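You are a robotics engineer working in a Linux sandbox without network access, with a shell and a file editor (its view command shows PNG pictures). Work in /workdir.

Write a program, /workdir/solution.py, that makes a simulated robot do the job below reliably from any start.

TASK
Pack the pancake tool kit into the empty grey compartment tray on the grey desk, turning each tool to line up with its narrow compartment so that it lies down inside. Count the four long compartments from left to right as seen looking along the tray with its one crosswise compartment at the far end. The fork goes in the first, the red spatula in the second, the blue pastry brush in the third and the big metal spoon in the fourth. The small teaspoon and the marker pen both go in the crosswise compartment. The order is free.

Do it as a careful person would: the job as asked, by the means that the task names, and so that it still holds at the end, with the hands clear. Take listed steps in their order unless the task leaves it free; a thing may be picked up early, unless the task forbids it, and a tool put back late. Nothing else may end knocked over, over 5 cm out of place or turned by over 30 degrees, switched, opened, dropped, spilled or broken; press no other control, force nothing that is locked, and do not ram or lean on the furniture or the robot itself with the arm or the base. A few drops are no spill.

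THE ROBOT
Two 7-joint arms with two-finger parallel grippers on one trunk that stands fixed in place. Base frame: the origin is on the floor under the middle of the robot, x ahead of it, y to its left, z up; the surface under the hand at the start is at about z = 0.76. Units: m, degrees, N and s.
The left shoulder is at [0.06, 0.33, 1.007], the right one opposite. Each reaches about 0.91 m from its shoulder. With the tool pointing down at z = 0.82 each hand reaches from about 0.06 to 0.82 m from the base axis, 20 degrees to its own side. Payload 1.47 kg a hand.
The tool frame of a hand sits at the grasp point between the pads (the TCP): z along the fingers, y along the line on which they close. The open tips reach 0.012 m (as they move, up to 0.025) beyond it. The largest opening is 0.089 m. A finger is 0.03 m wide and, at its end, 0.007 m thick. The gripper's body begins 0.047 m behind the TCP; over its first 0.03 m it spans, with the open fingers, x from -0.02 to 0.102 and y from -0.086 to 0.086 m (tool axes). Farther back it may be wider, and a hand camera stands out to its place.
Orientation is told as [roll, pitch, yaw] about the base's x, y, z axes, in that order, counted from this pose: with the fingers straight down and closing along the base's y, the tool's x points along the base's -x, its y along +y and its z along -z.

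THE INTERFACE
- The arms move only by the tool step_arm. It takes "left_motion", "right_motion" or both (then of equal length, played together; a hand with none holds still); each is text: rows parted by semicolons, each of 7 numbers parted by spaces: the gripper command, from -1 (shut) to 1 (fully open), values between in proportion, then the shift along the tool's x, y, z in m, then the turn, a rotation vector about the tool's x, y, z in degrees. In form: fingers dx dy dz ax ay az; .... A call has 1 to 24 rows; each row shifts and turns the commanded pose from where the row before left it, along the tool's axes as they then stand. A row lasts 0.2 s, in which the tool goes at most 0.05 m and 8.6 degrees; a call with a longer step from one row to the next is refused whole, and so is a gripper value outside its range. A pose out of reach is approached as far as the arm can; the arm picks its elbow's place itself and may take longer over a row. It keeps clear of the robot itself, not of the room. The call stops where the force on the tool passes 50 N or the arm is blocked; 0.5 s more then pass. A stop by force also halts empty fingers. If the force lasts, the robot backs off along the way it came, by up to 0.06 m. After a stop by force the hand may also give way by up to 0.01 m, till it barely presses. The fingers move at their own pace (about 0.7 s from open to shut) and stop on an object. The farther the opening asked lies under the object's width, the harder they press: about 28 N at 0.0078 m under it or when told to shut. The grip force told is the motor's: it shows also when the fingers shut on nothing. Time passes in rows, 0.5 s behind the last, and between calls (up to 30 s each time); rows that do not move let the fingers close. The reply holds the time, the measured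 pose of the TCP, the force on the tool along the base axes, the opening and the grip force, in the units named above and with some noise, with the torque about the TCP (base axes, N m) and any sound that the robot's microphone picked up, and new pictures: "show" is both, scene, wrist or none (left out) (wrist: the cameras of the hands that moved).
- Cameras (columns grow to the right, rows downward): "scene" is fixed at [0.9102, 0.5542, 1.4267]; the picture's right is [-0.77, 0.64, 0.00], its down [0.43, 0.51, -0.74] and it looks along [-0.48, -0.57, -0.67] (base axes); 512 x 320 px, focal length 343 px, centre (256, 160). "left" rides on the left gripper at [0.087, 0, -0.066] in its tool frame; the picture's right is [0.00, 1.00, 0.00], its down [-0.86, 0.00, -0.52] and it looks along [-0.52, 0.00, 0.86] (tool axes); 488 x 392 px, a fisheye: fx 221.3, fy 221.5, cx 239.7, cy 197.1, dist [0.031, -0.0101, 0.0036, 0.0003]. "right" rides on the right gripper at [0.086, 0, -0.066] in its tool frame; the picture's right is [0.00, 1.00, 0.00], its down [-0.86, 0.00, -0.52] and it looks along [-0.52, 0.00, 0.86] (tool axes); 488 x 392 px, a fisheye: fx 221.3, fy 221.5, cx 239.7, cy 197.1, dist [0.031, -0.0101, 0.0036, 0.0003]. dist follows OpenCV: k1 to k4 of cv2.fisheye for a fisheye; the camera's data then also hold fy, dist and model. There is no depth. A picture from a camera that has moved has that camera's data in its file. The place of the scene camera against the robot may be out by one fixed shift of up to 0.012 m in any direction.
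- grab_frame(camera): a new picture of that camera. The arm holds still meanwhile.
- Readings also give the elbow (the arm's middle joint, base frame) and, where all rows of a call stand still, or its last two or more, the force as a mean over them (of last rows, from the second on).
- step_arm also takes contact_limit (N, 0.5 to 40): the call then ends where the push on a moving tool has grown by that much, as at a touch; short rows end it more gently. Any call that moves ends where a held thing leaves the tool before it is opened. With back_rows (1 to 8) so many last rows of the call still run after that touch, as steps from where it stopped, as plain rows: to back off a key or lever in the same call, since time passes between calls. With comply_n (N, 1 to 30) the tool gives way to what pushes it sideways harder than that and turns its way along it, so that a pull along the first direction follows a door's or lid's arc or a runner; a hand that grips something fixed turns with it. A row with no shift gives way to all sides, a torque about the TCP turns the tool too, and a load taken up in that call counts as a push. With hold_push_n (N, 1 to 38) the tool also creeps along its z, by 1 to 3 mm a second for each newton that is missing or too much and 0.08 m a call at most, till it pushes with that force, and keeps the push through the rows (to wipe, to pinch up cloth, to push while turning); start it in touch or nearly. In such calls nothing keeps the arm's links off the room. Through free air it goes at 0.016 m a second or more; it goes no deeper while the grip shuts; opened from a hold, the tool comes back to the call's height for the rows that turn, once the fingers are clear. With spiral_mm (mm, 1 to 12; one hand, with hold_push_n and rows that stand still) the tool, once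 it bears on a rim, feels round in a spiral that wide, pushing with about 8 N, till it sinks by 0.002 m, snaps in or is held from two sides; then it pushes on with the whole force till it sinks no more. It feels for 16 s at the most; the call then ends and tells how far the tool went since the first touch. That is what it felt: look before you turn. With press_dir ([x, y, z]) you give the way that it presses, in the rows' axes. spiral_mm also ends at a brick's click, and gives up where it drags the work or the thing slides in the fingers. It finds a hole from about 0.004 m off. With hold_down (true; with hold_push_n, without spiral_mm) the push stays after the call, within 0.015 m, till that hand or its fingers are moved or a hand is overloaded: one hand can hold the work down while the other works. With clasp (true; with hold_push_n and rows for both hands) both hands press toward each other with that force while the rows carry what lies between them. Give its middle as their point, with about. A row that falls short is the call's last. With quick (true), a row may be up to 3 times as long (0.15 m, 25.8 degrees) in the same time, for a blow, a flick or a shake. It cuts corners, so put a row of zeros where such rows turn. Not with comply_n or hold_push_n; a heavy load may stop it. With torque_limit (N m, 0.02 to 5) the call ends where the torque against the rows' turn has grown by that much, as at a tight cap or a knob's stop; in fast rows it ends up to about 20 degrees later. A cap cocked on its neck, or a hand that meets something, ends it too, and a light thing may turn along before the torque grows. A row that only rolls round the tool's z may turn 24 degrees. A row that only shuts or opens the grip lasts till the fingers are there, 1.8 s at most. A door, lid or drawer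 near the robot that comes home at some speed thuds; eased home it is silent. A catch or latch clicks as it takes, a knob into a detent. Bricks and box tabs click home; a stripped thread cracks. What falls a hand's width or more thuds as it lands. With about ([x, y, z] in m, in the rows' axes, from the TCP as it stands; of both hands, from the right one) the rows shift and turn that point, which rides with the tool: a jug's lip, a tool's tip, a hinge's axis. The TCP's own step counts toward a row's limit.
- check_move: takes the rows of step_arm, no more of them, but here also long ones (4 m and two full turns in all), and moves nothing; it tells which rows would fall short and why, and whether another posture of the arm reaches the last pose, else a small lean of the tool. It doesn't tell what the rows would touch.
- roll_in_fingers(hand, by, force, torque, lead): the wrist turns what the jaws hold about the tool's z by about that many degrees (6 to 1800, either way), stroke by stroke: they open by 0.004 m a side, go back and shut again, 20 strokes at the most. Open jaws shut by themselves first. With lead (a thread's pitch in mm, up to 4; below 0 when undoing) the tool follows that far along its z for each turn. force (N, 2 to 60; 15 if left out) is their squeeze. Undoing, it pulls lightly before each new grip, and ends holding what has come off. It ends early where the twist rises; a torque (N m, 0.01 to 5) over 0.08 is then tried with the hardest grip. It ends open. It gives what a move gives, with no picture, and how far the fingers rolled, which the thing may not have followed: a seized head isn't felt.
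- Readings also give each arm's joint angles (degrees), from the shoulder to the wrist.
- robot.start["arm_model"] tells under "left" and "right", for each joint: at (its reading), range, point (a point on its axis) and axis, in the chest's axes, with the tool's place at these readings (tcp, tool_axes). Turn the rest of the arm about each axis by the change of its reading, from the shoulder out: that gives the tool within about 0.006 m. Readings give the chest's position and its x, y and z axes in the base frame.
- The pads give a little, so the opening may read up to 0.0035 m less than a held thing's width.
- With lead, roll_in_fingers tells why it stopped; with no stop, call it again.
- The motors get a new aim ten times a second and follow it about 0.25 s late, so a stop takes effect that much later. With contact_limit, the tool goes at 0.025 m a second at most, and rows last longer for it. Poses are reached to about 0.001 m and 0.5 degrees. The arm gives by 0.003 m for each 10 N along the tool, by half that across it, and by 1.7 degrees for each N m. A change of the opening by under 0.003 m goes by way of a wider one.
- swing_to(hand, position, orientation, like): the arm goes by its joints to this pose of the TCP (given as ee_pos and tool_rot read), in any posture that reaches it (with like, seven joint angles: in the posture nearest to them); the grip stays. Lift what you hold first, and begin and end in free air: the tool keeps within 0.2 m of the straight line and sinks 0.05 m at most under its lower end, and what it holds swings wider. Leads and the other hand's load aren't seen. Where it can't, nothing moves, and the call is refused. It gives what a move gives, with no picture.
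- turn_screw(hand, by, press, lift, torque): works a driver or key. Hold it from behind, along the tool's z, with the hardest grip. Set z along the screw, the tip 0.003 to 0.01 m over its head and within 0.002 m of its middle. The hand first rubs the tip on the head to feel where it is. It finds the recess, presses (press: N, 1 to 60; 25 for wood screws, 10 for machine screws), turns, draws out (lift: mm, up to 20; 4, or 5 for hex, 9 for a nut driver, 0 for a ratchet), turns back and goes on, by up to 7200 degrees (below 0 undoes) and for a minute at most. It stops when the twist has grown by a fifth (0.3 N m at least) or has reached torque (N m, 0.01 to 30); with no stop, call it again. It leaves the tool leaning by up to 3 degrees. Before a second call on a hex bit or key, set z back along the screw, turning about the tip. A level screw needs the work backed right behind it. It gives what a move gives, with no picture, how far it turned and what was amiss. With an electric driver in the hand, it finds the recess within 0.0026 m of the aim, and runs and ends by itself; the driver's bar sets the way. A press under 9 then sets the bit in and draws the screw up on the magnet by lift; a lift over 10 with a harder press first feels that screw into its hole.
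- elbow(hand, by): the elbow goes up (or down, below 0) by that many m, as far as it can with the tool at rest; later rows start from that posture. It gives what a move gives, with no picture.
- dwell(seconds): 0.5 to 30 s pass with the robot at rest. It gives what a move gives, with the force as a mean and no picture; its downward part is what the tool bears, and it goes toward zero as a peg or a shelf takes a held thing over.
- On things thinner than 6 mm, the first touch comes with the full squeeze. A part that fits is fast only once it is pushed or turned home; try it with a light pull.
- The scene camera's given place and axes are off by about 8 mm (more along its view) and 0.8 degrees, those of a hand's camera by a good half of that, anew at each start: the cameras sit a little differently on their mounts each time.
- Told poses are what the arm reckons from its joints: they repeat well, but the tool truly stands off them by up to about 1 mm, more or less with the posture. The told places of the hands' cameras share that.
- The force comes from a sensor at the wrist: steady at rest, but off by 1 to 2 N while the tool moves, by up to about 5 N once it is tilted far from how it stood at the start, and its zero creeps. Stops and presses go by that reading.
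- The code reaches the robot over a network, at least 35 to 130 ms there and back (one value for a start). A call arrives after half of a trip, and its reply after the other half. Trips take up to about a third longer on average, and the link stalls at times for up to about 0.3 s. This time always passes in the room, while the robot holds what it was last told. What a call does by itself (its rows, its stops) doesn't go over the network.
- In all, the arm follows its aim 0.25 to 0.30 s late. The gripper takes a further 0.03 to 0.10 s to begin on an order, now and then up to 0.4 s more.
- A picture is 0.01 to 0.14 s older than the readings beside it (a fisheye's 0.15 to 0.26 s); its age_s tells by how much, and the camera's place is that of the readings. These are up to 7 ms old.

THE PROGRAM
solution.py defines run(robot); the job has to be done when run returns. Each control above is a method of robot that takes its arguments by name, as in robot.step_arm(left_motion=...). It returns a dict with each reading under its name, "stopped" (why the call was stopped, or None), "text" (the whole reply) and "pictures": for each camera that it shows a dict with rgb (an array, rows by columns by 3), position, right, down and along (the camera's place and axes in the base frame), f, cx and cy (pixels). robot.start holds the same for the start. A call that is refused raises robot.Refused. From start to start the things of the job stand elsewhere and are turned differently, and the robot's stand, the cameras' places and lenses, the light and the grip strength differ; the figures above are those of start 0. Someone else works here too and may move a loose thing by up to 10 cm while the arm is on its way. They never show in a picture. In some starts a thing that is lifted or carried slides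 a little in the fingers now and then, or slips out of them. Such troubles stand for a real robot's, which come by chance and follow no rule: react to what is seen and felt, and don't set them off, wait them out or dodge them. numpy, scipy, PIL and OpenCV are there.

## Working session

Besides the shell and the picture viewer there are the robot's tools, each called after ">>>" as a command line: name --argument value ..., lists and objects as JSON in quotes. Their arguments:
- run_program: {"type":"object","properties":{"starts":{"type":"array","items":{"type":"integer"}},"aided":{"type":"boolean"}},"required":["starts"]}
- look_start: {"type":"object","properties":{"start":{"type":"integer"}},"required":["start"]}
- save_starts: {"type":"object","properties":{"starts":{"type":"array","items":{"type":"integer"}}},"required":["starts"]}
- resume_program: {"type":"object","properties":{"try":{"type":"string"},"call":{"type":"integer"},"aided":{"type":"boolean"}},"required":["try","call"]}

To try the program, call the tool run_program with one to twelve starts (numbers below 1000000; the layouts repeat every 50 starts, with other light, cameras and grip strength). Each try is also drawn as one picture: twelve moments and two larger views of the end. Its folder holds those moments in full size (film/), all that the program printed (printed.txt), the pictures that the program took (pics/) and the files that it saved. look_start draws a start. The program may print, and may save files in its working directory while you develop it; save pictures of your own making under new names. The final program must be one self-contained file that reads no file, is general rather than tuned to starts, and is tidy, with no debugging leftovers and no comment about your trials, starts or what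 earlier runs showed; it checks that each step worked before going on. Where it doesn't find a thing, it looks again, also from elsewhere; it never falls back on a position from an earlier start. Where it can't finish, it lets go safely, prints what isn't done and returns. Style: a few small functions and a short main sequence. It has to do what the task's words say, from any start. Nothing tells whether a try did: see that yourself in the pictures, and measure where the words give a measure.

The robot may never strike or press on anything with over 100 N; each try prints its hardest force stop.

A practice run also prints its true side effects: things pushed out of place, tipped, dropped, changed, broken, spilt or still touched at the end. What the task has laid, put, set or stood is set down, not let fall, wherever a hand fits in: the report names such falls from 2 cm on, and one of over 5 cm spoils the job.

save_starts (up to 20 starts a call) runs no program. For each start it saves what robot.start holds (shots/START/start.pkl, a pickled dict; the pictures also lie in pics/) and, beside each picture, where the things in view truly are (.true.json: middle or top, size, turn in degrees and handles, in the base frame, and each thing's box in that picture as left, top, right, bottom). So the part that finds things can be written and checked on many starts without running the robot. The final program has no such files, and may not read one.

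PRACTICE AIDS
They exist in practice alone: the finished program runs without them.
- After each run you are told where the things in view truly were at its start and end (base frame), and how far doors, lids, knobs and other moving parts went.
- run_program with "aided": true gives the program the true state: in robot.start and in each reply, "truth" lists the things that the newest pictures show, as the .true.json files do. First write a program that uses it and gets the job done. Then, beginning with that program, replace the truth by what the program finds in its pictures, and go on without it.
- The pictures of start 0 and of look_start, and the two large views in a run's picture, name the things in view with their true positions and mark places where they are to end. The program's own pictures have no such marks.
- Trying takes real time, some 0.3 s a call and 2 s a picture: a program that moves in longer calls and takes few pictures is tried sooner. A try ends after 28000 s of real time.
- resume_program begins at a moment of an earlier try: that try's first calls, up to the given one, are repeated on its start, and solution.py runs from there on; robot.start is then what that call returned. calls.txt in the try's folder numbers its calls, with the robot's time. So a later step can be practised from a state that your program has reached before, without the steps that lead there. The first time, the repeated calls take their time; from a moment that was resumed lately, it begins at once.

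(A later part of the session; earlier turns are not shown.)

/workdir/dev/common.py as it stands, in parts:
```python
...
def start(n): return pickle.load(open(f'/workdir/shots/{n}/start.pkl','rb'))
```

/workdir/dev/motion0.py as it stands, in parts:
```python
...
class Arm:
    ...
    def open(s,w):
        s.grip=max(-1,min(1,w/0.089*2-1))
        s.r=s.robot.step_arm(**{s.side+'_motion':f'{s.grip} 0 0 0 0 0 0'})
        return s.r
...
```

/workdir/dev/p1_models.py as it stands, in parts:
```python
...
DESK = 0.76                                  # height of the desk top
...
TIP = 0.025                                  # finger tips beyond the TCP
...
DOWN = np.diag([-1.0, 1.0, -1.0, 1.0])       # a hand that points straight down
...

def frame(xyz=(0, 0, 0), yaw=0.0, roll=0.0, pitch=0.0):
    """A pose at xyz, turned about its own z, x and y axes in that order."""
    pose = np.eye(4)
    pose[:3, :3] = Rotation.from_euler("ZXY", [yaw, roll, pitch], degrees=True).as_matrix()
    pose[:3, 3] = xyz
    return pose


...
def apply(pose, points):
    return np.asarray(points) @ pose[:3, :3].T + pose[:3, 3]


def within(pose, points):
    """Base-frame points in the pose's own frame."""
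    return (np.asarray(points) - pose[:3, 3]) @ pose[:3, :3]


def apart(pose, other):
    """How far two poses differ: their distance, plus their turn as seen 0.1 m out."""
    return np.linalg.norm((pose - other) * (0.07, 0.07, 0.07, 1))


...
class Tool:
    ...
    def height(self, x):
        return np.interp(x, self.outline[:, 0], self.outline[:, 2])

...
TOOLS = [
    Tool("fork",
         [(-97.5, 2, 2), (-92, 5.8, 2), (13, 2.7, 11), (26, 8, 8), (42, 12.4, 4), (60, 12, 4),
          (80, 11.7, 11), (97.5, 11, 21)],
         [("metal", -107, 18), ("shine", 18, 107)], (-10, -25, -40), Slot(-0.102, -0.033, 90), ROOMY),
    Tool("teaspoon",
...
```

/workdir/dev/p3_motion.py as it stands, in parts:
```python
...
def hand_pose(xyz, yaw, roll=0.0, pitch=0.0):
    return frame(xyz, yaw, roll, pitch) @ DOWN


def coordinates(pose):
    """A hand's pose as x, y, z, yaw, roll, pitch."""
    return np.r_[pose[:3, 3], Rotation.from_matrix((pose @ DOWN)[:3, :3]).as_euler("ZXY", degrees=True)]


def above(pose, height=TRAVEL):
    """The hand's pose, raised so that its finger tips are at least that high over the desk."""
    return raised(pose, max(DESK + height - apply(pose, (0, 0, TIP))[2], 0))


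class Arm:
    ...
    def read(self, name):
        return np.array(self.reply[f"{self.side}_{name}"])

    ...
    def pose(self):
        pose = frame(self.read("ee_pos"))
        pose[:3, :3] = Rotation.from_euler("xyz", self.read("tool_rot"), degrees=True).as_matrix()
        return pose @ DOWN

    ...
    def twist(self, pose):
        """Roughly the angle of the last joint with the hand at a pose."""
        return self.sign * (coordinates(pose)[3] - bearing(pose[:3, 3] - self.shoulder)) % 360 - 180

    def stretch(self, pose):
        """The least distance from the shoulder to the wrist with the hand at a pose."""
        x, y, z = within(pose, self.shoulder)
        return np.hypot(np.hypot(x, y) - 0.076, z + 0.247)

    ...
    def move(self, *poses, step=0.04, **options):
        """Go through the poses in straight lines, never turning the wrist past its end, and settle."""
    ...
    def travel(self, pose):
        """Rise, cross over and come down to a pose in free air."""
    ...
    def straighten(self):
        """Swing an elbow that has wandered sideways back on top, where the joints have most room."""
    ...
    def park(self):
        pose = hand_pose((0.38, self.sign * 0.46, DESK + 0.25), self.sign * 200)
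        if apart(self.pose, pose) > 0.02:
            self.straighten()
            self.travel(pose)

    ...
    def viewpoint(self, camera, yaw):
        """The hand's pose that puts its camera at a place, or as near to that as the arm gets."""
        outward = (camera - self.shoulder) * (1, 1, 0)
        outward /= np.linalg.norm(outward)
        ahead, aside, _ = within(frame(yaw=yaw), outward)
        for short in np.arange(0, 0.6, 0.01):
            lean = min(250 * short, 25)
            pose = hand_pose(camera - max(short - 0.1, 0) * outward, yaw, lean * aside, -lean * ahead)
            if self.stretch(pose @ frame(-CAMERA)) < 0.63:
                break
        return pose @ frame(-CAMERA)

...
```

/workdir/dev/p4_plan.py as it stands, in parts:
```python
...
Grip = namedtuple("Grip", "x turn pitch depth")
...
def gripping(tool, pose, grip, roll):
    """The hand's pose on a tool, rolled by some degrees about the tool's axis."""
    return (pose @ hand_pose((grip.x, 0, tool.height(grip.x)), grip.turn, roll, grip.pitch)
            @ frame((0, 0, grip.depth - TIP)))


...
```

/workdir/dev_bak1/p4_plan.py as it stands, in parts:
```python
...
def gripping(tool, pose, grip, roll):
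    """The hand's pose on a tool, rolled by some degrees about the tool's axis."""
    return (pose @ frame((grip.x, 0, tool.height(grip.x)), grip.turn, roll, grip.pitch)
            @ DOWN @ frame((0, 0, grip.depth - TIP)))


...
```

View /workdir/runs/008_start2/film.png

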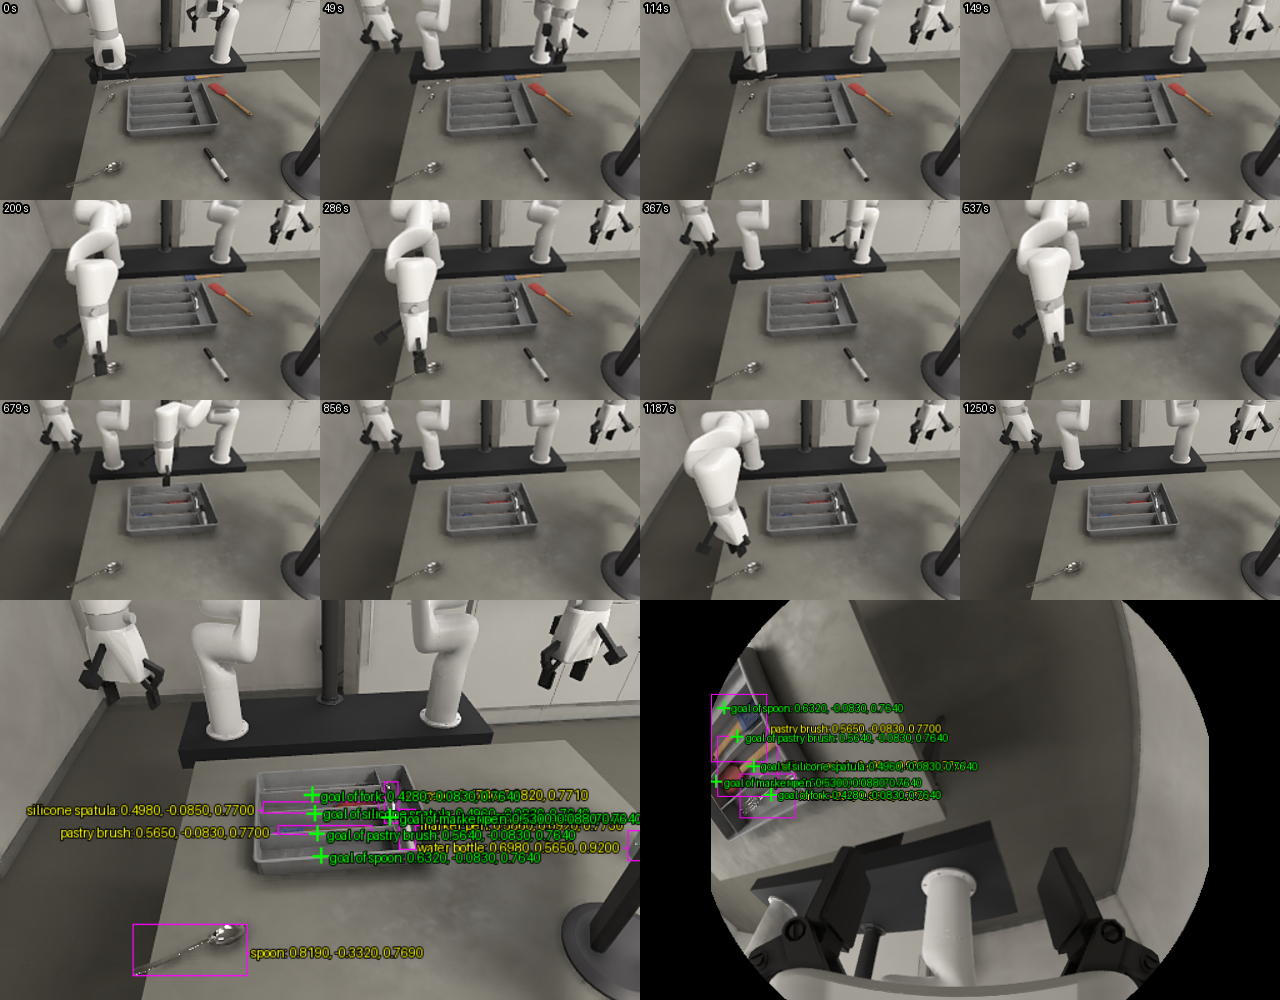

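```bash
cd /workdir/dev; cat > t8.py <<'E'
from off import *
exec(open('/workdir/dev/p3_motion.py').read()+open('/workdir/dev/p4_plan.py').read())
class R: start=start(0)
arms={s:Arm(R,s) for s in ('left','right')}
np.set_printoptions(precision=3,suppress=True)
print(start(0)['arm_model']['left'])
for run in ('008_start0','008_start2'):
    D=pickle.load(open(f'/workdir/runs/{run}/log.pkl','rb'))
    for i,d in enumerate(D[:60]):
        a=arms[d[0]]; a.reply=d[1]
        if a.stretch(a.pose)>.6: print(run,i,d[3],round(a.stretch(a.pose),4),a.read('joint angles'))
tool=TOOLS[2]; pose=frame((.819,-.332,DESK),107)
h=gripping(tool,pose,Grip(.005,180,-6,.0066),10); a=arms['right']
print(a.stretch(h),a.stretch(h@frame((0,0,-.055))),a.stretch(above(h@frame((0,0,-.055)))),a.stretch(above(h)))
tool=TOOLS[5]; pose=frame((.788,.145,DESK),96)
h=gripping(tool,pose,Grip(.0,180,-12,.0029),5); a=arms['left']
print(a.stretch(h),a.stretch(h@frame((0,0,-.055))),a.stretch(above(h@frame((0,0,-.055)))),a.stretch(above(h)))
E
OMP_NUM_THREADS=1 python t8.py; cat common.py; cat t2.py; sed -n 60,75p ../runs/008_start2/dev.txt | cut -c1-200; grep -n -B3 -A12 "grasped w 0.016[78]" ../runs/008_start0/dev.txt | tail -30 | cut -c1-200
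```

```text
{'at': [76.84, -18.66, -53.85, 119.3, -15.63, 72.57, -150.75], 'range': [[-175.0, 175.0], [-116.0, 118.0], [-175.0, 175.0], [-3.0, 181.0], [-175.0, 175.0], [-95.0, 178.0], [-175.0, 175.0]], 'point': [[0.06, 0.33, 0.0], [0.06, 0.33, 0.0], [0.0387, 0.4213, 0.2776], [0.0866, 0.4024, 0.2875], [0.4014, 0.2499, 0.2563], [0.4014, 0.2499, 0.2563], [0.4677, 0.2127, 0.1593]], 'axis': [[0.0, 0.0, -1.0], [0.9737, 0.2277, 0.0], [0.0729, -0.3116, -0.9474], [0.4002, 0.8793, -0.2584], [-0.8323, 0.4667, 0.2991], [0.4887, 0.8724, -0.0013], [0.0003, 0.0013, 1.0]], 'slides': [False, False, False, False, False, False, False], 'tcp': [0.4676, 0.2125, 0.0095], 'tool_axes': [[-1.0, 0.0002, 0.0003], [0.0002, 1.0, -0.0013], [-0.0003, -0.0013, -1.0]]}
008_start0 2 survey 0.6292 [16.1 40.8 -5.7 51.5  3.8 80.4 11.9]
008_start0 6 survey 0.6238 [12.3 38.3  0.8 54.8 -0.6 81.9 13. ]
008_start0 20 sweep 0.6277 [ 26.   42.4 -14.3  52.    9.7  86.7 -75.2]
008_start0 21 sweep 0.6114 [ 61.8  37.6 -24.4  61.8  14.5  83.6  40.5]
008_start0 24 hover teaspoon 0.6328 [ 55.8  61.7 -31.   47.7  20.1  66.5  39.9]
008_start0 27 close spoon 0.6289 [  6.6  52.6   0.9  51.4   0.2  71.1 -76.7]
008_start0 28 close spoon 0.6277 [  4.1  56.8   2.7  52.2   0.9  46.3 -81.1]
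008_start0 29 hover spoon 0.6239 [ 25.2  53.3   1.5  55.   -1.1  71.8 -63.4]
008_start0 31 close spoon 0.6257 [ 20.7  50.6   2.2  53.6  -1.6  73.5 -67.4]
008_start0 39 survey 0.6249 [ 31.5  43.5 -37.9  53.5  26.4  82.    1.8]
008_start0 44 close pastry brush 0.605 [ 29.3  43.9   1.7  65.5  -1.3  70.5 -59.2]
008_start0 46 close marker pen 0.6302 [  8.7  57.2   1.2  50.4   1.5  52.9 -77.3]
008_start0 47 close marker pen 0.6226 [  9.8  50.8   0.7  55.6   0.6  65.9 -74.6]
008_start0 48 close marker pen 0.6251 [  4.8  55.9   8.2  54.2  -5.   48.1 -75.4]
008_start0 49 close marker pen 0.6236 [  6.3  51.2   7.4  55.1  -5.3  66.6 -72.3]
008_start0 50 close marker pen 0.6251 [  5.   55.5   7.8  54.1  -4.1  48.5 -75.8]
008_start0 51 close marker pen 0.6228 [  7.1  51.2   6.5  55.5  -5.1  68.2 -72. ]
008_start0 52 close marker pen 0.6293 [  4.9  57.5   8.5  51.1  -5.1  49.6 -75.5]
008_start0 53 close marker pen 0.6218 [  6.2  50.3   7.5  56.2  -5.7  68.9 -72.3]
008_start0 54 close marker pen 0.6274 [  3.6  56.8  10.1  52.4  -6.9  48.8 -75. ]
008_start0 55 close marker pen 0.6266 [  5.6  52.8   9.3  52.8  -6.9  70.  -71.9]
008_start2 2 survey 0.6298 [ 30.1  44.9 -35.7  50.   25.1  83.8   3.6]
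008_start2 6 survey 0.6304 [ 19.3  42.6 -11.1  50.4   8.   80.1  10.8]
008_start2 18 close spoon 0.6284 [ 11.4  58.7 -16.6  51.6  13.7  46.7  72.6]
008_start2 19 close spoon 0.6261 [ 10.1  54.1 -15.8  53.1  13.   62.   70.2]
008_start2 20 close spoon 0.6304 [ 7.1 58.2 -7.1 50.3  3.9 47.2 77.1]
008_start2 21 close spoon 0.6278 [ 5.3 53.8 -6.5 52.1  4.2 64.2 74.1]
008_start2 22 close spoon 0.6234 [ 8.5 55.8 -9.8 55.   6.6 44.8 75.2]
008_start2 23 close spoon 0.6229 [ 7.2 52.7 -9.1 55.4  6.5 59.9 72.5]
008_start2 24 close spoon 0.6279 [ 7.5 57.4 -8.  52.1  5.  45.9 78.1]
008_start2 25 close spoon 0.6302 [ 5.6 54.6 -7.4 50.6  5.  65.3 75. ]
008_start2 26 close spoon 0.62 [ 8.7 54.8 -9.9 57.3  6.1 43.4 76.9]
008_start2 27 close spoon 0.6273 [ 6.6 53.9 -8.8 52.7  6.2 61.4 73.8]
008_start2 38 close marker pen 0.6264 [16.2 55.5  7.5 53.3 -8.7 56.9 42.4]
008_start2 39 close marker pen 0.6262 [ 20.1  58.4   5.8  53.3 -10.   44.2  48.4]
008_start2 47 close spoon 0.6225 [  9.4  55.6 -10.9  55.7   7.7  44.7  75.4]
008_start2 48 close spoon 0.624 [  7.2  53.5 -10.   54.7   7.7  59.9  72.5]
008_start2 49 close spoon 0.6263 [ 7.2 57.1 -8.  53.4  4.8 45.1 76.4]
008_start2 50 close spoon 0.6224 [ 6.2 52.6 -7.3 55.9  4.9 59.3 73.9]
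008_start2 51 close spoon 0.6203 [ 7.6 54.7 -8.2 57.2  4.8 43.7 76.6]
008_start2 52 close spoon 0.6253 [ 5.9 52.9 -7.  54.2  5.1 63.4 73.2]
008_start2 53 close spoon 0.6265 [ 8.5 57.2 -9.8 52.8  6.5 45.9 77. ]
008_start2 54 close spoon 0.6281 [ 7.1 54.5 -8.9 51.9  6.6 63.9 74.5]
008_start2 55 close spoon 0.6246 [ 8.3 55.8 -8.6 54.5  5.2 45.3 77.5]
008_start2 56 close spoon 0.6244 [ 6.4 52.4 -7.7 54.4  5.3 63.6 74.2]
0.6313064480277328 0.6238372634847106 0.6276826623275878 0.6382586171007774
0.6366038378447146 0.6323024493639011 0.6362168050293996 0.6438362517810199
import json,pickle,os,numpy as np
NAMES={'fork':'fork','spoon':'spoon','teaspoon':'teaspoon','silicone spatula':'spatula','pastry brush':'brush','marker pen':'pen','cutlery tray':'tray'}
def truth(n):
    T={}
    for c in ('scene','left','right'):
        for t in json.load(open(f'/workdir/shots/{n}/pics/000_{c}.true.json'))['things']:
            if t['name']!='cutlery': T[NAMES.get(t['name'],t['name'])]=t
    return T
def start(n): return pickle.load(open(f'/workdir/shots/{n}/start.pkl','rb'))
from off import *
exec(open('dev/p3_motion.py').read()+open('dev/p4_plan.py').read()+open('dev/p5_job.py').read())
K2={'red spatula':'spatula','pastry brush':'brush','fork':'fork','big spoon':'spoon','teaspoon':'teaspoon','marker pen':'pen'}
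class R: start=start(0); Refused=KeyError
J=Job(R)
for n in map(int,sys.argv[1:]):
    T=truth(n);J.tray=tpose(T['tray']);J.places={t:tpose(T[K2[t.name]]) for t in TOOLS};o=''
    for tool in TOOLS:
        t0=time.time(); pose=J.places[tool]
        try: p=J.plan(tool,pose)
        except Setback: p=None
        if p is None: o+=f' {SH[tool.name]} NONE |'
        elif p.cost>35: o+=f' {SH[tool.name]} {p.cost:.0f} {p.pick.arm.side[0]} x{p.pick.grip.x*1000:.0f} d{p.pick.grip.depth*1000:.1f} o{p.pick.opening*1000:.0f} {coordinates(p.pick.hand)[3:].round()} {coordinates(p.place)[3:].round()} {"" if is_packed(tool,p.goal,J.tray) else ("SLIDE",(p.goal-pose)[:2,3]*1000)} {time.time()-t0:.1f}s|'
    if o: print(n,o,flush=True)
 431.3 plan marker pen left cost 45 x -0.015 depth -0.1 open 33 pick -163 5 24 place 175 0 24 
 444.8   grasped w 0.0168
 453.4    STOP hover marker pen stopped in row 15 (left hand): the force on the tool changed by as much as was asked; the 
 453.4   laid short 1 -1 1 walls [78.  0.] [79.  0.]
 461.3 inspect #41 marker pen l err 2 1 0 yaw 0.2 [('brush', 0.66), ('r pen', 0.65), ('r pen', 0.64)] PACKED
 476.6 inspect #43 fork l err 1 -1 0 yaw 0.5 [('fork', 0.31), ('fork', 0.31), ('fork', 0.29)] PACKED
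 490.0 inspect #45 teaspoon l err 0 -0 0 yaw 0.8 [('fork', 0.34), ('fork', 0.33), ('fork', 0.33)] PACKED
 514.3 inspect #47 big spoon r err 2 1 0 yaw -0.1 [('spoon', 0.39), ('spoon', 0.39), ('spoon', 0.24)] 
 514.3 plan big spoon right cost 32 x 0.005 depth 6.6 open 24 pick -73 10 -6 place -90 0 -6 
 524.4    TEXT ['right hand out of reach, approached as far as the arm can: row 7 (row 7: the arm is stretched; short by 0.001 m and 3.0 degrees)']
 527.5    TEXT ['right hand out of reach, approached as far as the arm can: row 1 (row 1: the arm is stretched; short by 0.024 m and 0.0 degrees)']
 527.5  SETBACK grasp Setback('the right hand fell short of its goal')
 536.7 inspect #49 big spoon r err 3 1 0 yaw 0.0 [('spoon', 0.35), ('spoon', 0.35), ('spoon', 0.23)] 
 536.7 plan big spoon right cost 32 x 0.005 depth 6.6 open 24 pick -73 10 -6 place -90 0 -6 
 545.8    TEXT ['right hand out of reach, approached as far as the arm can: row 8 (row 8: the arm is stretched; short by 0.003 m and 7.0 degrees)']
 549.3    TEXT ['right hand out of reach, approached as far as the arm can: row 2 (row 2: the arm is stretched; short by 0.002 m and 7.0 degrees)']
```

```bash
cd /workdir/dev; cat e0.py | head -40; cat > x1.py <<'E'

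def run(robot):
    np.set_printoptions(precision=3,suppress=True,linewidth=200)
    l,a=Arm(robot,'left'),Arm(robot,'right')
    l.park()
    tool=TOOLS[2]; pose=frame((.819,-.332,DESK),107)
    h=gripping(tool,pose,Grip(.005,180,-6,.0066),10)
    def st(tag,goal):
        ex=[x for x in a.reply['text'].split('\n') if not x.startswith(('time_s','left_','right_','chest','stopped'))]
        print(tag,round(a.stretch(goal),4),round(a.stretch(a.pose),4),'apart',round(apart(a.pose,goal),4),a.read('joint angles'),ex)
    a.straighten()
    v=a.viewpoint(apply(frame(pose[:3,3],-73),(0.04-tool.end,.026,.2)),-73)
    a.travel(v); st('view',v); print(coordinates(v),coordinates(h))
    g=h@frame((0,0,-.055))
    c0,c1=coordinates(v),coordinates(above(g))
    for u in np.linspace(0,1,7)[1:]:
        c=c0+u*(c1-c0); p=hand_pose(c[:3],*c[3:]); a.move(p); st(f'{u:.2f}',p)
    a.move(g); st('hover',g)
    g=h@frame((0,0,-.03)); a.move(g); st('low',g)
    for z in (.04,.1):
      for roll in (0,20):
        p=hand_pose((.76+.004*roll,-.33,DESK+z+.025),-90,roll)
        a.move(p)
        for k in range(12):
            p=frame((.005,0,0))@p
            if a.stretch(p)>.622 and a.stretch(p)<.65: a.move(p); st(f'z{z} r{roll}',p)
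E
cat p1_models.py p2_vision.py p3_motion.py p4_plan.py x1.py > ../solution.py
```

```text
from off import *
ims=[]
for run,ids in (('006_start0',(29,42,1)),('006_start3',(29,41,3)),('006_start7',(48,54,0)),('006_start25',(35,56,0))):
    D=pickle.load(open(f'runs/{run}/log.pkl','rb'))
    for i in ids:
        rgb=D[i][2]['rgb']; grey=np.float32(cv2.cvtColor(rgb,cv2.COLOR_RGB2GRAY)); ppm=221/(D[i][2]['position'][2]-DESK)
        level=np.log(cv2.GaussianBlur(grey,(0,0),.7)+.5*np.median(grey[20:200,100:390]))
        gy,gx=np.gradient(level-cv2.GaussianBlur(level,(0,0),3)); z=(gx+1j*gy)**2; sg=.002*ppm
        e=ndimage.gaussian_filter(abs(z),sg); c=abs(ndimage.gaussian_filter(z,sg)); sp=np.sqrt(np.maximum(e-1.05*c,0)); n=np.median(sp[20:200,100:390]); print(run,i,n)
        m=ramp(sp,.004+1.7*n,.02+3*n)
        v=View(D[i][2],FakeArm(D[i][0]).set(D[i][1]))
        im=np.dstack([grey*.5,m*255,v.maps['metal']*255]).astype(np.uint8)
        ims.append(im[:260])
cv2.imwrite('/tmp/m0.png',cv2.resize(np.vstack([np.hstack(ims[i:i+3]) for i in range(0,12,3)]),None,fx=1.3,fy=1.3))
```

>>> run_program --starts '[2]' --aided true

```text
start 2: the program ran to its end; ended at 52 s after 32 calls; force stops 0; side effects: none; picture: runs/009_start2/film.png
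truly, at the start (base frame, m): fork middle [0.29, -0.276, 0.771], turned -65.0 degrees; cutlery top [0.428, -0.083, 0.764], turned 0.0 degrees; silicone spatula middle [0.472, 0.243, 0.766], turned -157.0 degrees; cutlery top [0.496, -0.083, 0.764], turned 0.0 degrees; pastry brush middle [0.281, 0.167, 0.766], turned -87.0 degrees; cutlery top [0.564, -0.083, 0.764], turned 0.0 degrees; spoon middle [0.819, -0.332, 0.769], turned 107.0 degrees; cutlery top [0.632, -0.083, 0.764], turned 0.0 degrees; teaspoon middle [0.449, -0.33, 0.767], turned 154.0 degrees; cutlery top [0.53, 0.088, 0.764], turned 0.0 degrees; marker pen middle [0.817, 0.076, 0.769], turned -162.0 degrees; cutlery tray middle [0.53, -0.05, 0.785], turned 0.0 degrees
truly, at the end (base frame, m): fork middle [0.29, -0.276, 0.771], turned -65.0 degrees; cutlery top [0.428, -0.083, 0.764], turned 0.0 degrees; silicone spatula middle [0.472, 0.243, 0.766], turned -157.0 degrees; cutlery top [0.496, -0.083, 0.764], turned 0.0 degrees; pastry brush middle [0.281, 0.167, 0.766], turned -87.0 degrees; cutlery top [0.564, -0.083, 0.764], turned 0.0 degrees; spoon middle [0.819, -0.332, 0.769], turned 107.0 degrees; teaspoon middle [0.449, -0.33, 0.767], turned 154.0 degrees; cutlery top [0.53, 0.088, 0.764], turned 0.0 degrees; marker pen middle [0.817, 0.076, 0.769], turned -162.0 degrees; bottle cap middle [0.698, 0.565, 1.075], turned 20.0 degrees; water bottle middle [0.698, 0.565, 0.92], turned 20.0 degrees; cutlery tray middle [0.53, -0.05, 0.785], turned 0.0 degrees
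apart 0.0011 [   6.4   56.8   -9.9   55.1    6.1   57.4 -107.8] ["right joints allow a turn about the tool's z of: [300.0, -80.0]"]
low 0.6267 0.6279 apart 0.0009 [   5.9   60.6   -9.5   52.3    6.1   56.4 -107.3] ["right joints allow a turn about the tool's z of: [300.0, -80.0]"]
z0.04 r0 0.6323 0.6327 apart 0.0013 [  4.7  60.5 -10.3  48.3   9.3  72.1 -93.4] ["right joints allow a turn about the tool's z of: [280.0, -90.0]"]
z0.04 r0 0.6373 0.6364 apart 0.001 [  4.   62.2  -9.9  45.3   9.6  72.8 -93.5] ["right joints allow a turn about the tool's z of: [280.0, -90.0]"]
z0.04 r0 0.6423 0.6438 apart 0.0007 [  3.4  66.5  -9.9  37.4   9.2  76.9 -92.8] ["right joints allow a turn about the tool's z of: [270.0, -90.0]"]
z0.04 r0 0.6473 0.6459 apart 0.001 [  3.1  68.2  -9.8  34.2   9.1  77.8 -92.5] ["right joints allow a turn about the tool's z of: [270.0, -90.0]"]
z0.04 r20 0.6296 0.6297 apart 0.0004 [  4.3  62.9  -9.   50.6  10.5  47.1 -94.4] ["right joints allow a turn about the tool's z of: [280.0, -90.0]"]
z0.04 r20 0.6346 0.6343 apart 0.0007 [  4.2  65.   -9.2  46.9  10.2  48.8 -93.6] ["right joints allow a turn about the tool's z of: [280.0, -90.0]"]
z0.04 r20 0.6396 0.6405 apart 0.0011 [  3.5  68.   -9.1  41.2  10.   51.3 -93.2] ["right joints allow a turn about the tool's z of: [280.0, -90.0]"]
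z0.04 r20 0.6446 0.6449 apart 0.0004 [  3.1  71.1  -9.1  35.5   9.8  53.9 -92.7] ["right joints allow a turn about the tool's z of: [280.0, -90.0]"]
z0.04 r20 0.6495 0.6486 apart 0.0008 [  1.9  77.2  -8.8  24.2   9.2  58.8 -91.8] ["right joints allow a turn about the tool's z of: [270.0, -90.0]"]
z0.1 r0 0.6413 0.6432 apart 0.001 [  3.1  60.4  -8.9  38.4   8.1  81.8 -92.8] ["right joints allow a turn about the tool's z of: [270.0, -90.0]"]
z0.1 r0 0.6462 0.6451 apart 0.001 [  3.   62.3  -9.1  34.9   7.8  82.9 -91.9] ["right joints allow a turn about the tool's z of: [270.0, -90.0]"]
z0.1 r20 0.6347 0.6333 apart 0.0009 [  3.7  59.1  -8.4  47.7   8.8  53.4 -93.4] ["right joints allow a turn about the tool's z of: [280.0, -90.0]"]
z0.1 r20 0.6396 0.6407 apart 0.0013 [  3.4  62.6  -8.5  41.    8.3  57.  -92.7] ["right joints allow a turn about the tool's z of: [280.0, -90.0]"]
z0.1 r20 0.6446 0.6438 apart 0.001 [  2.7  65.2  -8.1  36.6   8.5  58.3 -92.6] ["right joints allow a turn about the tool's z of: [270.0, -90.0]"]
z0.1 r20 0.6496 0.6485 apart 0.0015 [  1.4  73.3  -7.6  21.3   7.9  65.6 -91.5] ["right joints allow a turn about the tool's z of: [260.0, -80.0]"]
```

```bash
cd /workdir/dev; head -12 ../runs/009_start2/printed.txt | cut -c1-150; cat > t8.py <<'E'
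from off import *
exec(open('/workdir/dev/p3_motion.py').read()+open('/workdir/dev/p4_plan.py').read())
np.set_printoptions(precision=3,suppress=True)
class R:
    start=start(2)
    def step_arm(**k):
        p=a.pose
        for row in k['right_motion'].split(';'):
            v=np.array(row.split(),float); c=np.eye(4); c[:3,3]=v[1:4]; c[:3,:3]=Rotation.from_rotvec(v[4:],degrees=True).as_matrix(); p=p@c
            print(coordinates(p),round(a.stretch(p),4),round(a.twist(p)))
        return {**a.reply,'stopped':None}
a=Arm(R,'right')
D=pickle.load(open(f'/workdir/runs/008_start2/log.pkl','rb'))
a.reply=D[19][1]; print(coordinates(a.pose),a.read('joint angles'))
tool=TOOLS[2]; pose=frame((.819,-.332,DESK),107)
h=gripping(tool,pose,Grip(.005,180,-6,.0066),10);g=h@frame((0,0,-.055))
a.move(above(a.pose),above(g),g)
E
OMP_NUM_THREADS=1 python t8.py
```

```text
view 0.6226 0.6222 apart 0.0011 [   1.4   53.5   -7.5   55.8   11.6   46.3 -113.4] ["right joints allow a turn about the tool's z of: [300.0, -70.0]"]
[  0.848  -0.356   0.908 -73.     24.389  -5.494] [  0.814  -0.326   0.79  -73.     10.     -6.   ]
0.17 0.6227 0.6219 apart 0.0009 [   2.4   53.5   -8.2   56.    10.6   48.2 -112.4] ["right joints allow a turn about the tool's z of: [300.0, -70.0]"]
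0.33 0.6232 0.6232 apart 0.0011 [   3.4   53.7   -8.8   55.4    9.4   51.2 -111.3] ["right joints allow a turn about the tool's z of: [300.0, -70.0]"]
0.50 0.6239 0.6243 apart 0.0008 [   3.9   54.2   -9.    54.4    8.8   54.1 -110.6] ["right joints allow a turn about the tool's z of: [300.0, -70.0]"]
0.67 0.6249 0.6252 apart 0.0011 [   4.9   54.6   -9.7   53.9    7.7   56.  -109.4] ["right joints allow a turn about the tool's z of: [300.0, -70.0]"]
0.83 0.6262 0.6253 apart 0.0008 [   5.8   54.7  -10.1   53.9    6.9   58.4 -108.3] ["right joints allow a turn about the tool's z of: [300.0, -70.0]"]
1.00 0.6277 0.6282 apart 0.0008 [   6.4   55.8  -10.4   52.     6.2   61.5 -107.4] ["right joints allow a turn about the tool's z of: [300.0, -70.0]"]
hover 0.6238 0.6236 apart 0.0011 [   6.4   56.8   -9.9   55.1    6.1   57.4 -107.8] ["right joints allow a turn about the tool's z of: [300.0, -80.0]"
low 0.6267 0.6279 apart 0.0009 [   5.9   60.6   -9.5   52.3    6.1   56.4 -107.3] ["right joints allow a turn about the tool's z of: [300.0, -80.0]"]
z0.04 r0 0.6323 0.6327 apart 0.0013 [  4.7  60.5 -10.3  48.3   9.3  72.1 -93.4] ["right joints allow a turn about the tool's z of: [280.0, -90.0]"]
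z0.04 r0 0.6373 0.6364 apart 0.001 [  4.   62.2  -9.9  45.3   9.6  72.8 -93.5] ["right joints allow a turn about the tool's z of: [280.0, -90.0]"]
[  0.802  -0.305   0.893 107.394 -11.466   4.49 ] [ 10.1  54.1 -15.8  53.1  13.   62.   70.2]
[  0.802  -0.305   0.893 107.394 -11.466   4.49 ] 0.6261 75
[  0.802  -0.306   0.892 114.046 -10.671   4.101] 0.6295 68
[  0.802  -0.307   0.891 120.698  -9.876   3.713] 0.6336 61
[  0.802  -0.307   0.891 127.35   -9.081   3.324] 0.6383 54
[  0.803  -0.308   0.89  134.002  -8.286   2.936] 0.6435 48
[  0.803  -0.309   0.889 140.655  -7.491   2.547] 0.649 41
[  0.803  -0.309   0.889 147.307  -6.695   2.159] 0.6545 34
[  0.803  -0.31    0.888 153.959  -5.9     1.77 ] 0.66 28
[  0.803  -0.311   0.887 160.611  -5.105   1.382] 0.6651 21
[  0.803  -0.311   0.887 167.263  -4.31    0.993] 0.6699 14
[  0.803  -0.312   0.886 173.915  -3.515   0.605] 0.674 7
[   0.803   -0.313    0.885 -179.433   -2.72     0.216] 0.6775 1
[   0.803   -0.313    0.885 -172.781   -1.925   -0.172] 0.6801 -6
[   0.803   -0.314    0.884 -166.129   -1.13    -0.561] 0.6819 -13
[   0.803   -0.315    0.883 -159.477   -0.335   -0.949] 0.6828 -19
[   0.803   -0.315    0.883 -152.825    0.46    -1.338] 0.6826 -26
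[   0.803   -0.316    0.882 -146.173    1.255   -1.726] 0.6815 -33
[   0.803   -0.317    0.881 -139.521    2.05    -2.115] 0.6795 -39
[   0.803   -0.317    0.881 -132.869    2.845   -2.503] 0.6765 -46
[   0.803   -0.318    0.88  -126.217    3.64    -2.892] 0.6727 -53
[   0.803   -0.319    0.879 -119.564    4.435   -3.28 ] 0.6682 -60
[   0.803   -0.32     0.879 -112.912    5.23    -3.669] 0.663 -66
[   0.803   -0.32     0.878 -106.26     6.025   -4.057] 0.6574 -73
[  0.803  -0.321   0.877 -99.608   6.82   -4.446] 0.6514 -80
[  0.802  -0.305   0.892 113.866  -9.542   6.119] 0.6307 68
[  0.802  -0.304   0.891 120.217  -7.406   7.596] 0.635 62
[  0.802  -0.304   0.89  126.453  -5.078   8.906] 0.6388 56
[  0.802  -0.303   0.89  132.584  -2.582  10.038] 0.6419 49
[  0.813  -0.305   0.861 132.584  -2.582  10.038] 0.6476 49
[  0.813  -0.305   0.861 132.584  -2.582  10.038] 0.6476 49
[  0.813  -0.305   0.861 132.584  -2.582  10.038] 0.6476 49
```

```bash
cd /workdir/dev; python - <<'E'
import re
def sub(f,a,b,n=1):
    s=open(f).read(); assert s.count(a)>=1,(f,a); open(f,'w').write(s.replace(a,b))
sub('p1_models.py','''def frame(xyz=(0, 0, 0), yaw=0.0, roll=0.0, pitch=0.0):
    """A pose at xyz, turned about its own z, x and y axes in that order."""
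    pose = np.eye(4)
    pose[:3, :3] = Rotation.from_euler("ZXY", [yaw, roll, pitch], degrees=True).as_matrix()''','''def frame(xyz=(0, 0, 0), yaw=0.0, roll=0.0, pitch=0.0, axes="ZXY"):
    """A pose at xyz, turned about its own z, x and y axes in that order ("zxy": about fixed ones)."""
    pose = np.eye(4)
    pose[:3, :3] = Rotation.from_euler(axes, [yaw, roll, pitch], degrees=True).as_matrix()''')
sub('p3_motion.py','''    return frame(xyz, yaw, roll, pitch) @ DOWN
''','''    """A hand turned by yaw and then leant about the base's axes, so that yaw does not move the wrist."""
    return frame(xyz, yaw, roll, pitch, "zxy") @ DOWN
''')
sub('p3_motion.py','as_euler("ZXY", degrees=True)','as_euler("zxy", degrees=True)')
sub('p3_motion.py','''        ahead, aside, _ = within(frame(yaw=yaw), outward)
''','')
sub('p3_motion.py','lean * aside, -lean * ahead','lean * outward[1], -lean * outward[0]')
sub('p4_plan.py','''    return (pose @ hand_pose((grip.x, 0, tool.height(grip.x)), grip.turn, roll, grip.pitch)
            @ frame((0, 0, grip.depth - TIP)))''','''    return (pose @ frame((grip.x, 0, tool.height(grip.x)), grip.turn, roll, grip.pitch)
            @ DOWN @ frame((0, 0, grip.depth - TIP)))''')
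E
sed -i 's/^a.move(above(a.pose),above(g),g)/a.play=lambda rows,**k: R.step_arm(right_motion=";".join("1 "+" ".join(map(str,r)) for r in rows)); a.move(above(a.pose),above(g),g)/' t8.py; OMP_NUM_THREADS=1 python t8.py | awk 'NR%3==1'
```

```text
[  0.802  -0.305   0.893 107.038  -0.886 -12.271] [ 10.1  54.1 -15.8  53.1  13.   62.   70.2]
[  0.802  -0.307   0.891 122.666  -1.055 -12.187] 0.6262 59
[  0.803  -0.309   0.889 146.107  -1.31  -12.06 ] 0.6264 35
[  0.803  -0.312   0.886 169.549  -1.564 -11.933] 0.6266 12
[   0.803   -0.314    0.884 -167.01    -1.818  -11.807] 0.6268 -12
[   0.803   -0.316    0.882 -143.569   -2.073  -11.68 ] 0.627 -35
[   0.803   -0.319    0.879 -120.127   -2.327  -11.554] 0.6272 -59
[  0.803  -0.321   0.877 -96.686  -2.581 -11.427] 0.6275 -83
[  0.803  -0.324   0.874 -73.245  -2.836 -11.3  ] 0.6277 -106
[  0.803  -0.324   0.844 -73.245  -2.836 -11.3  ] 0.6238 -106
```

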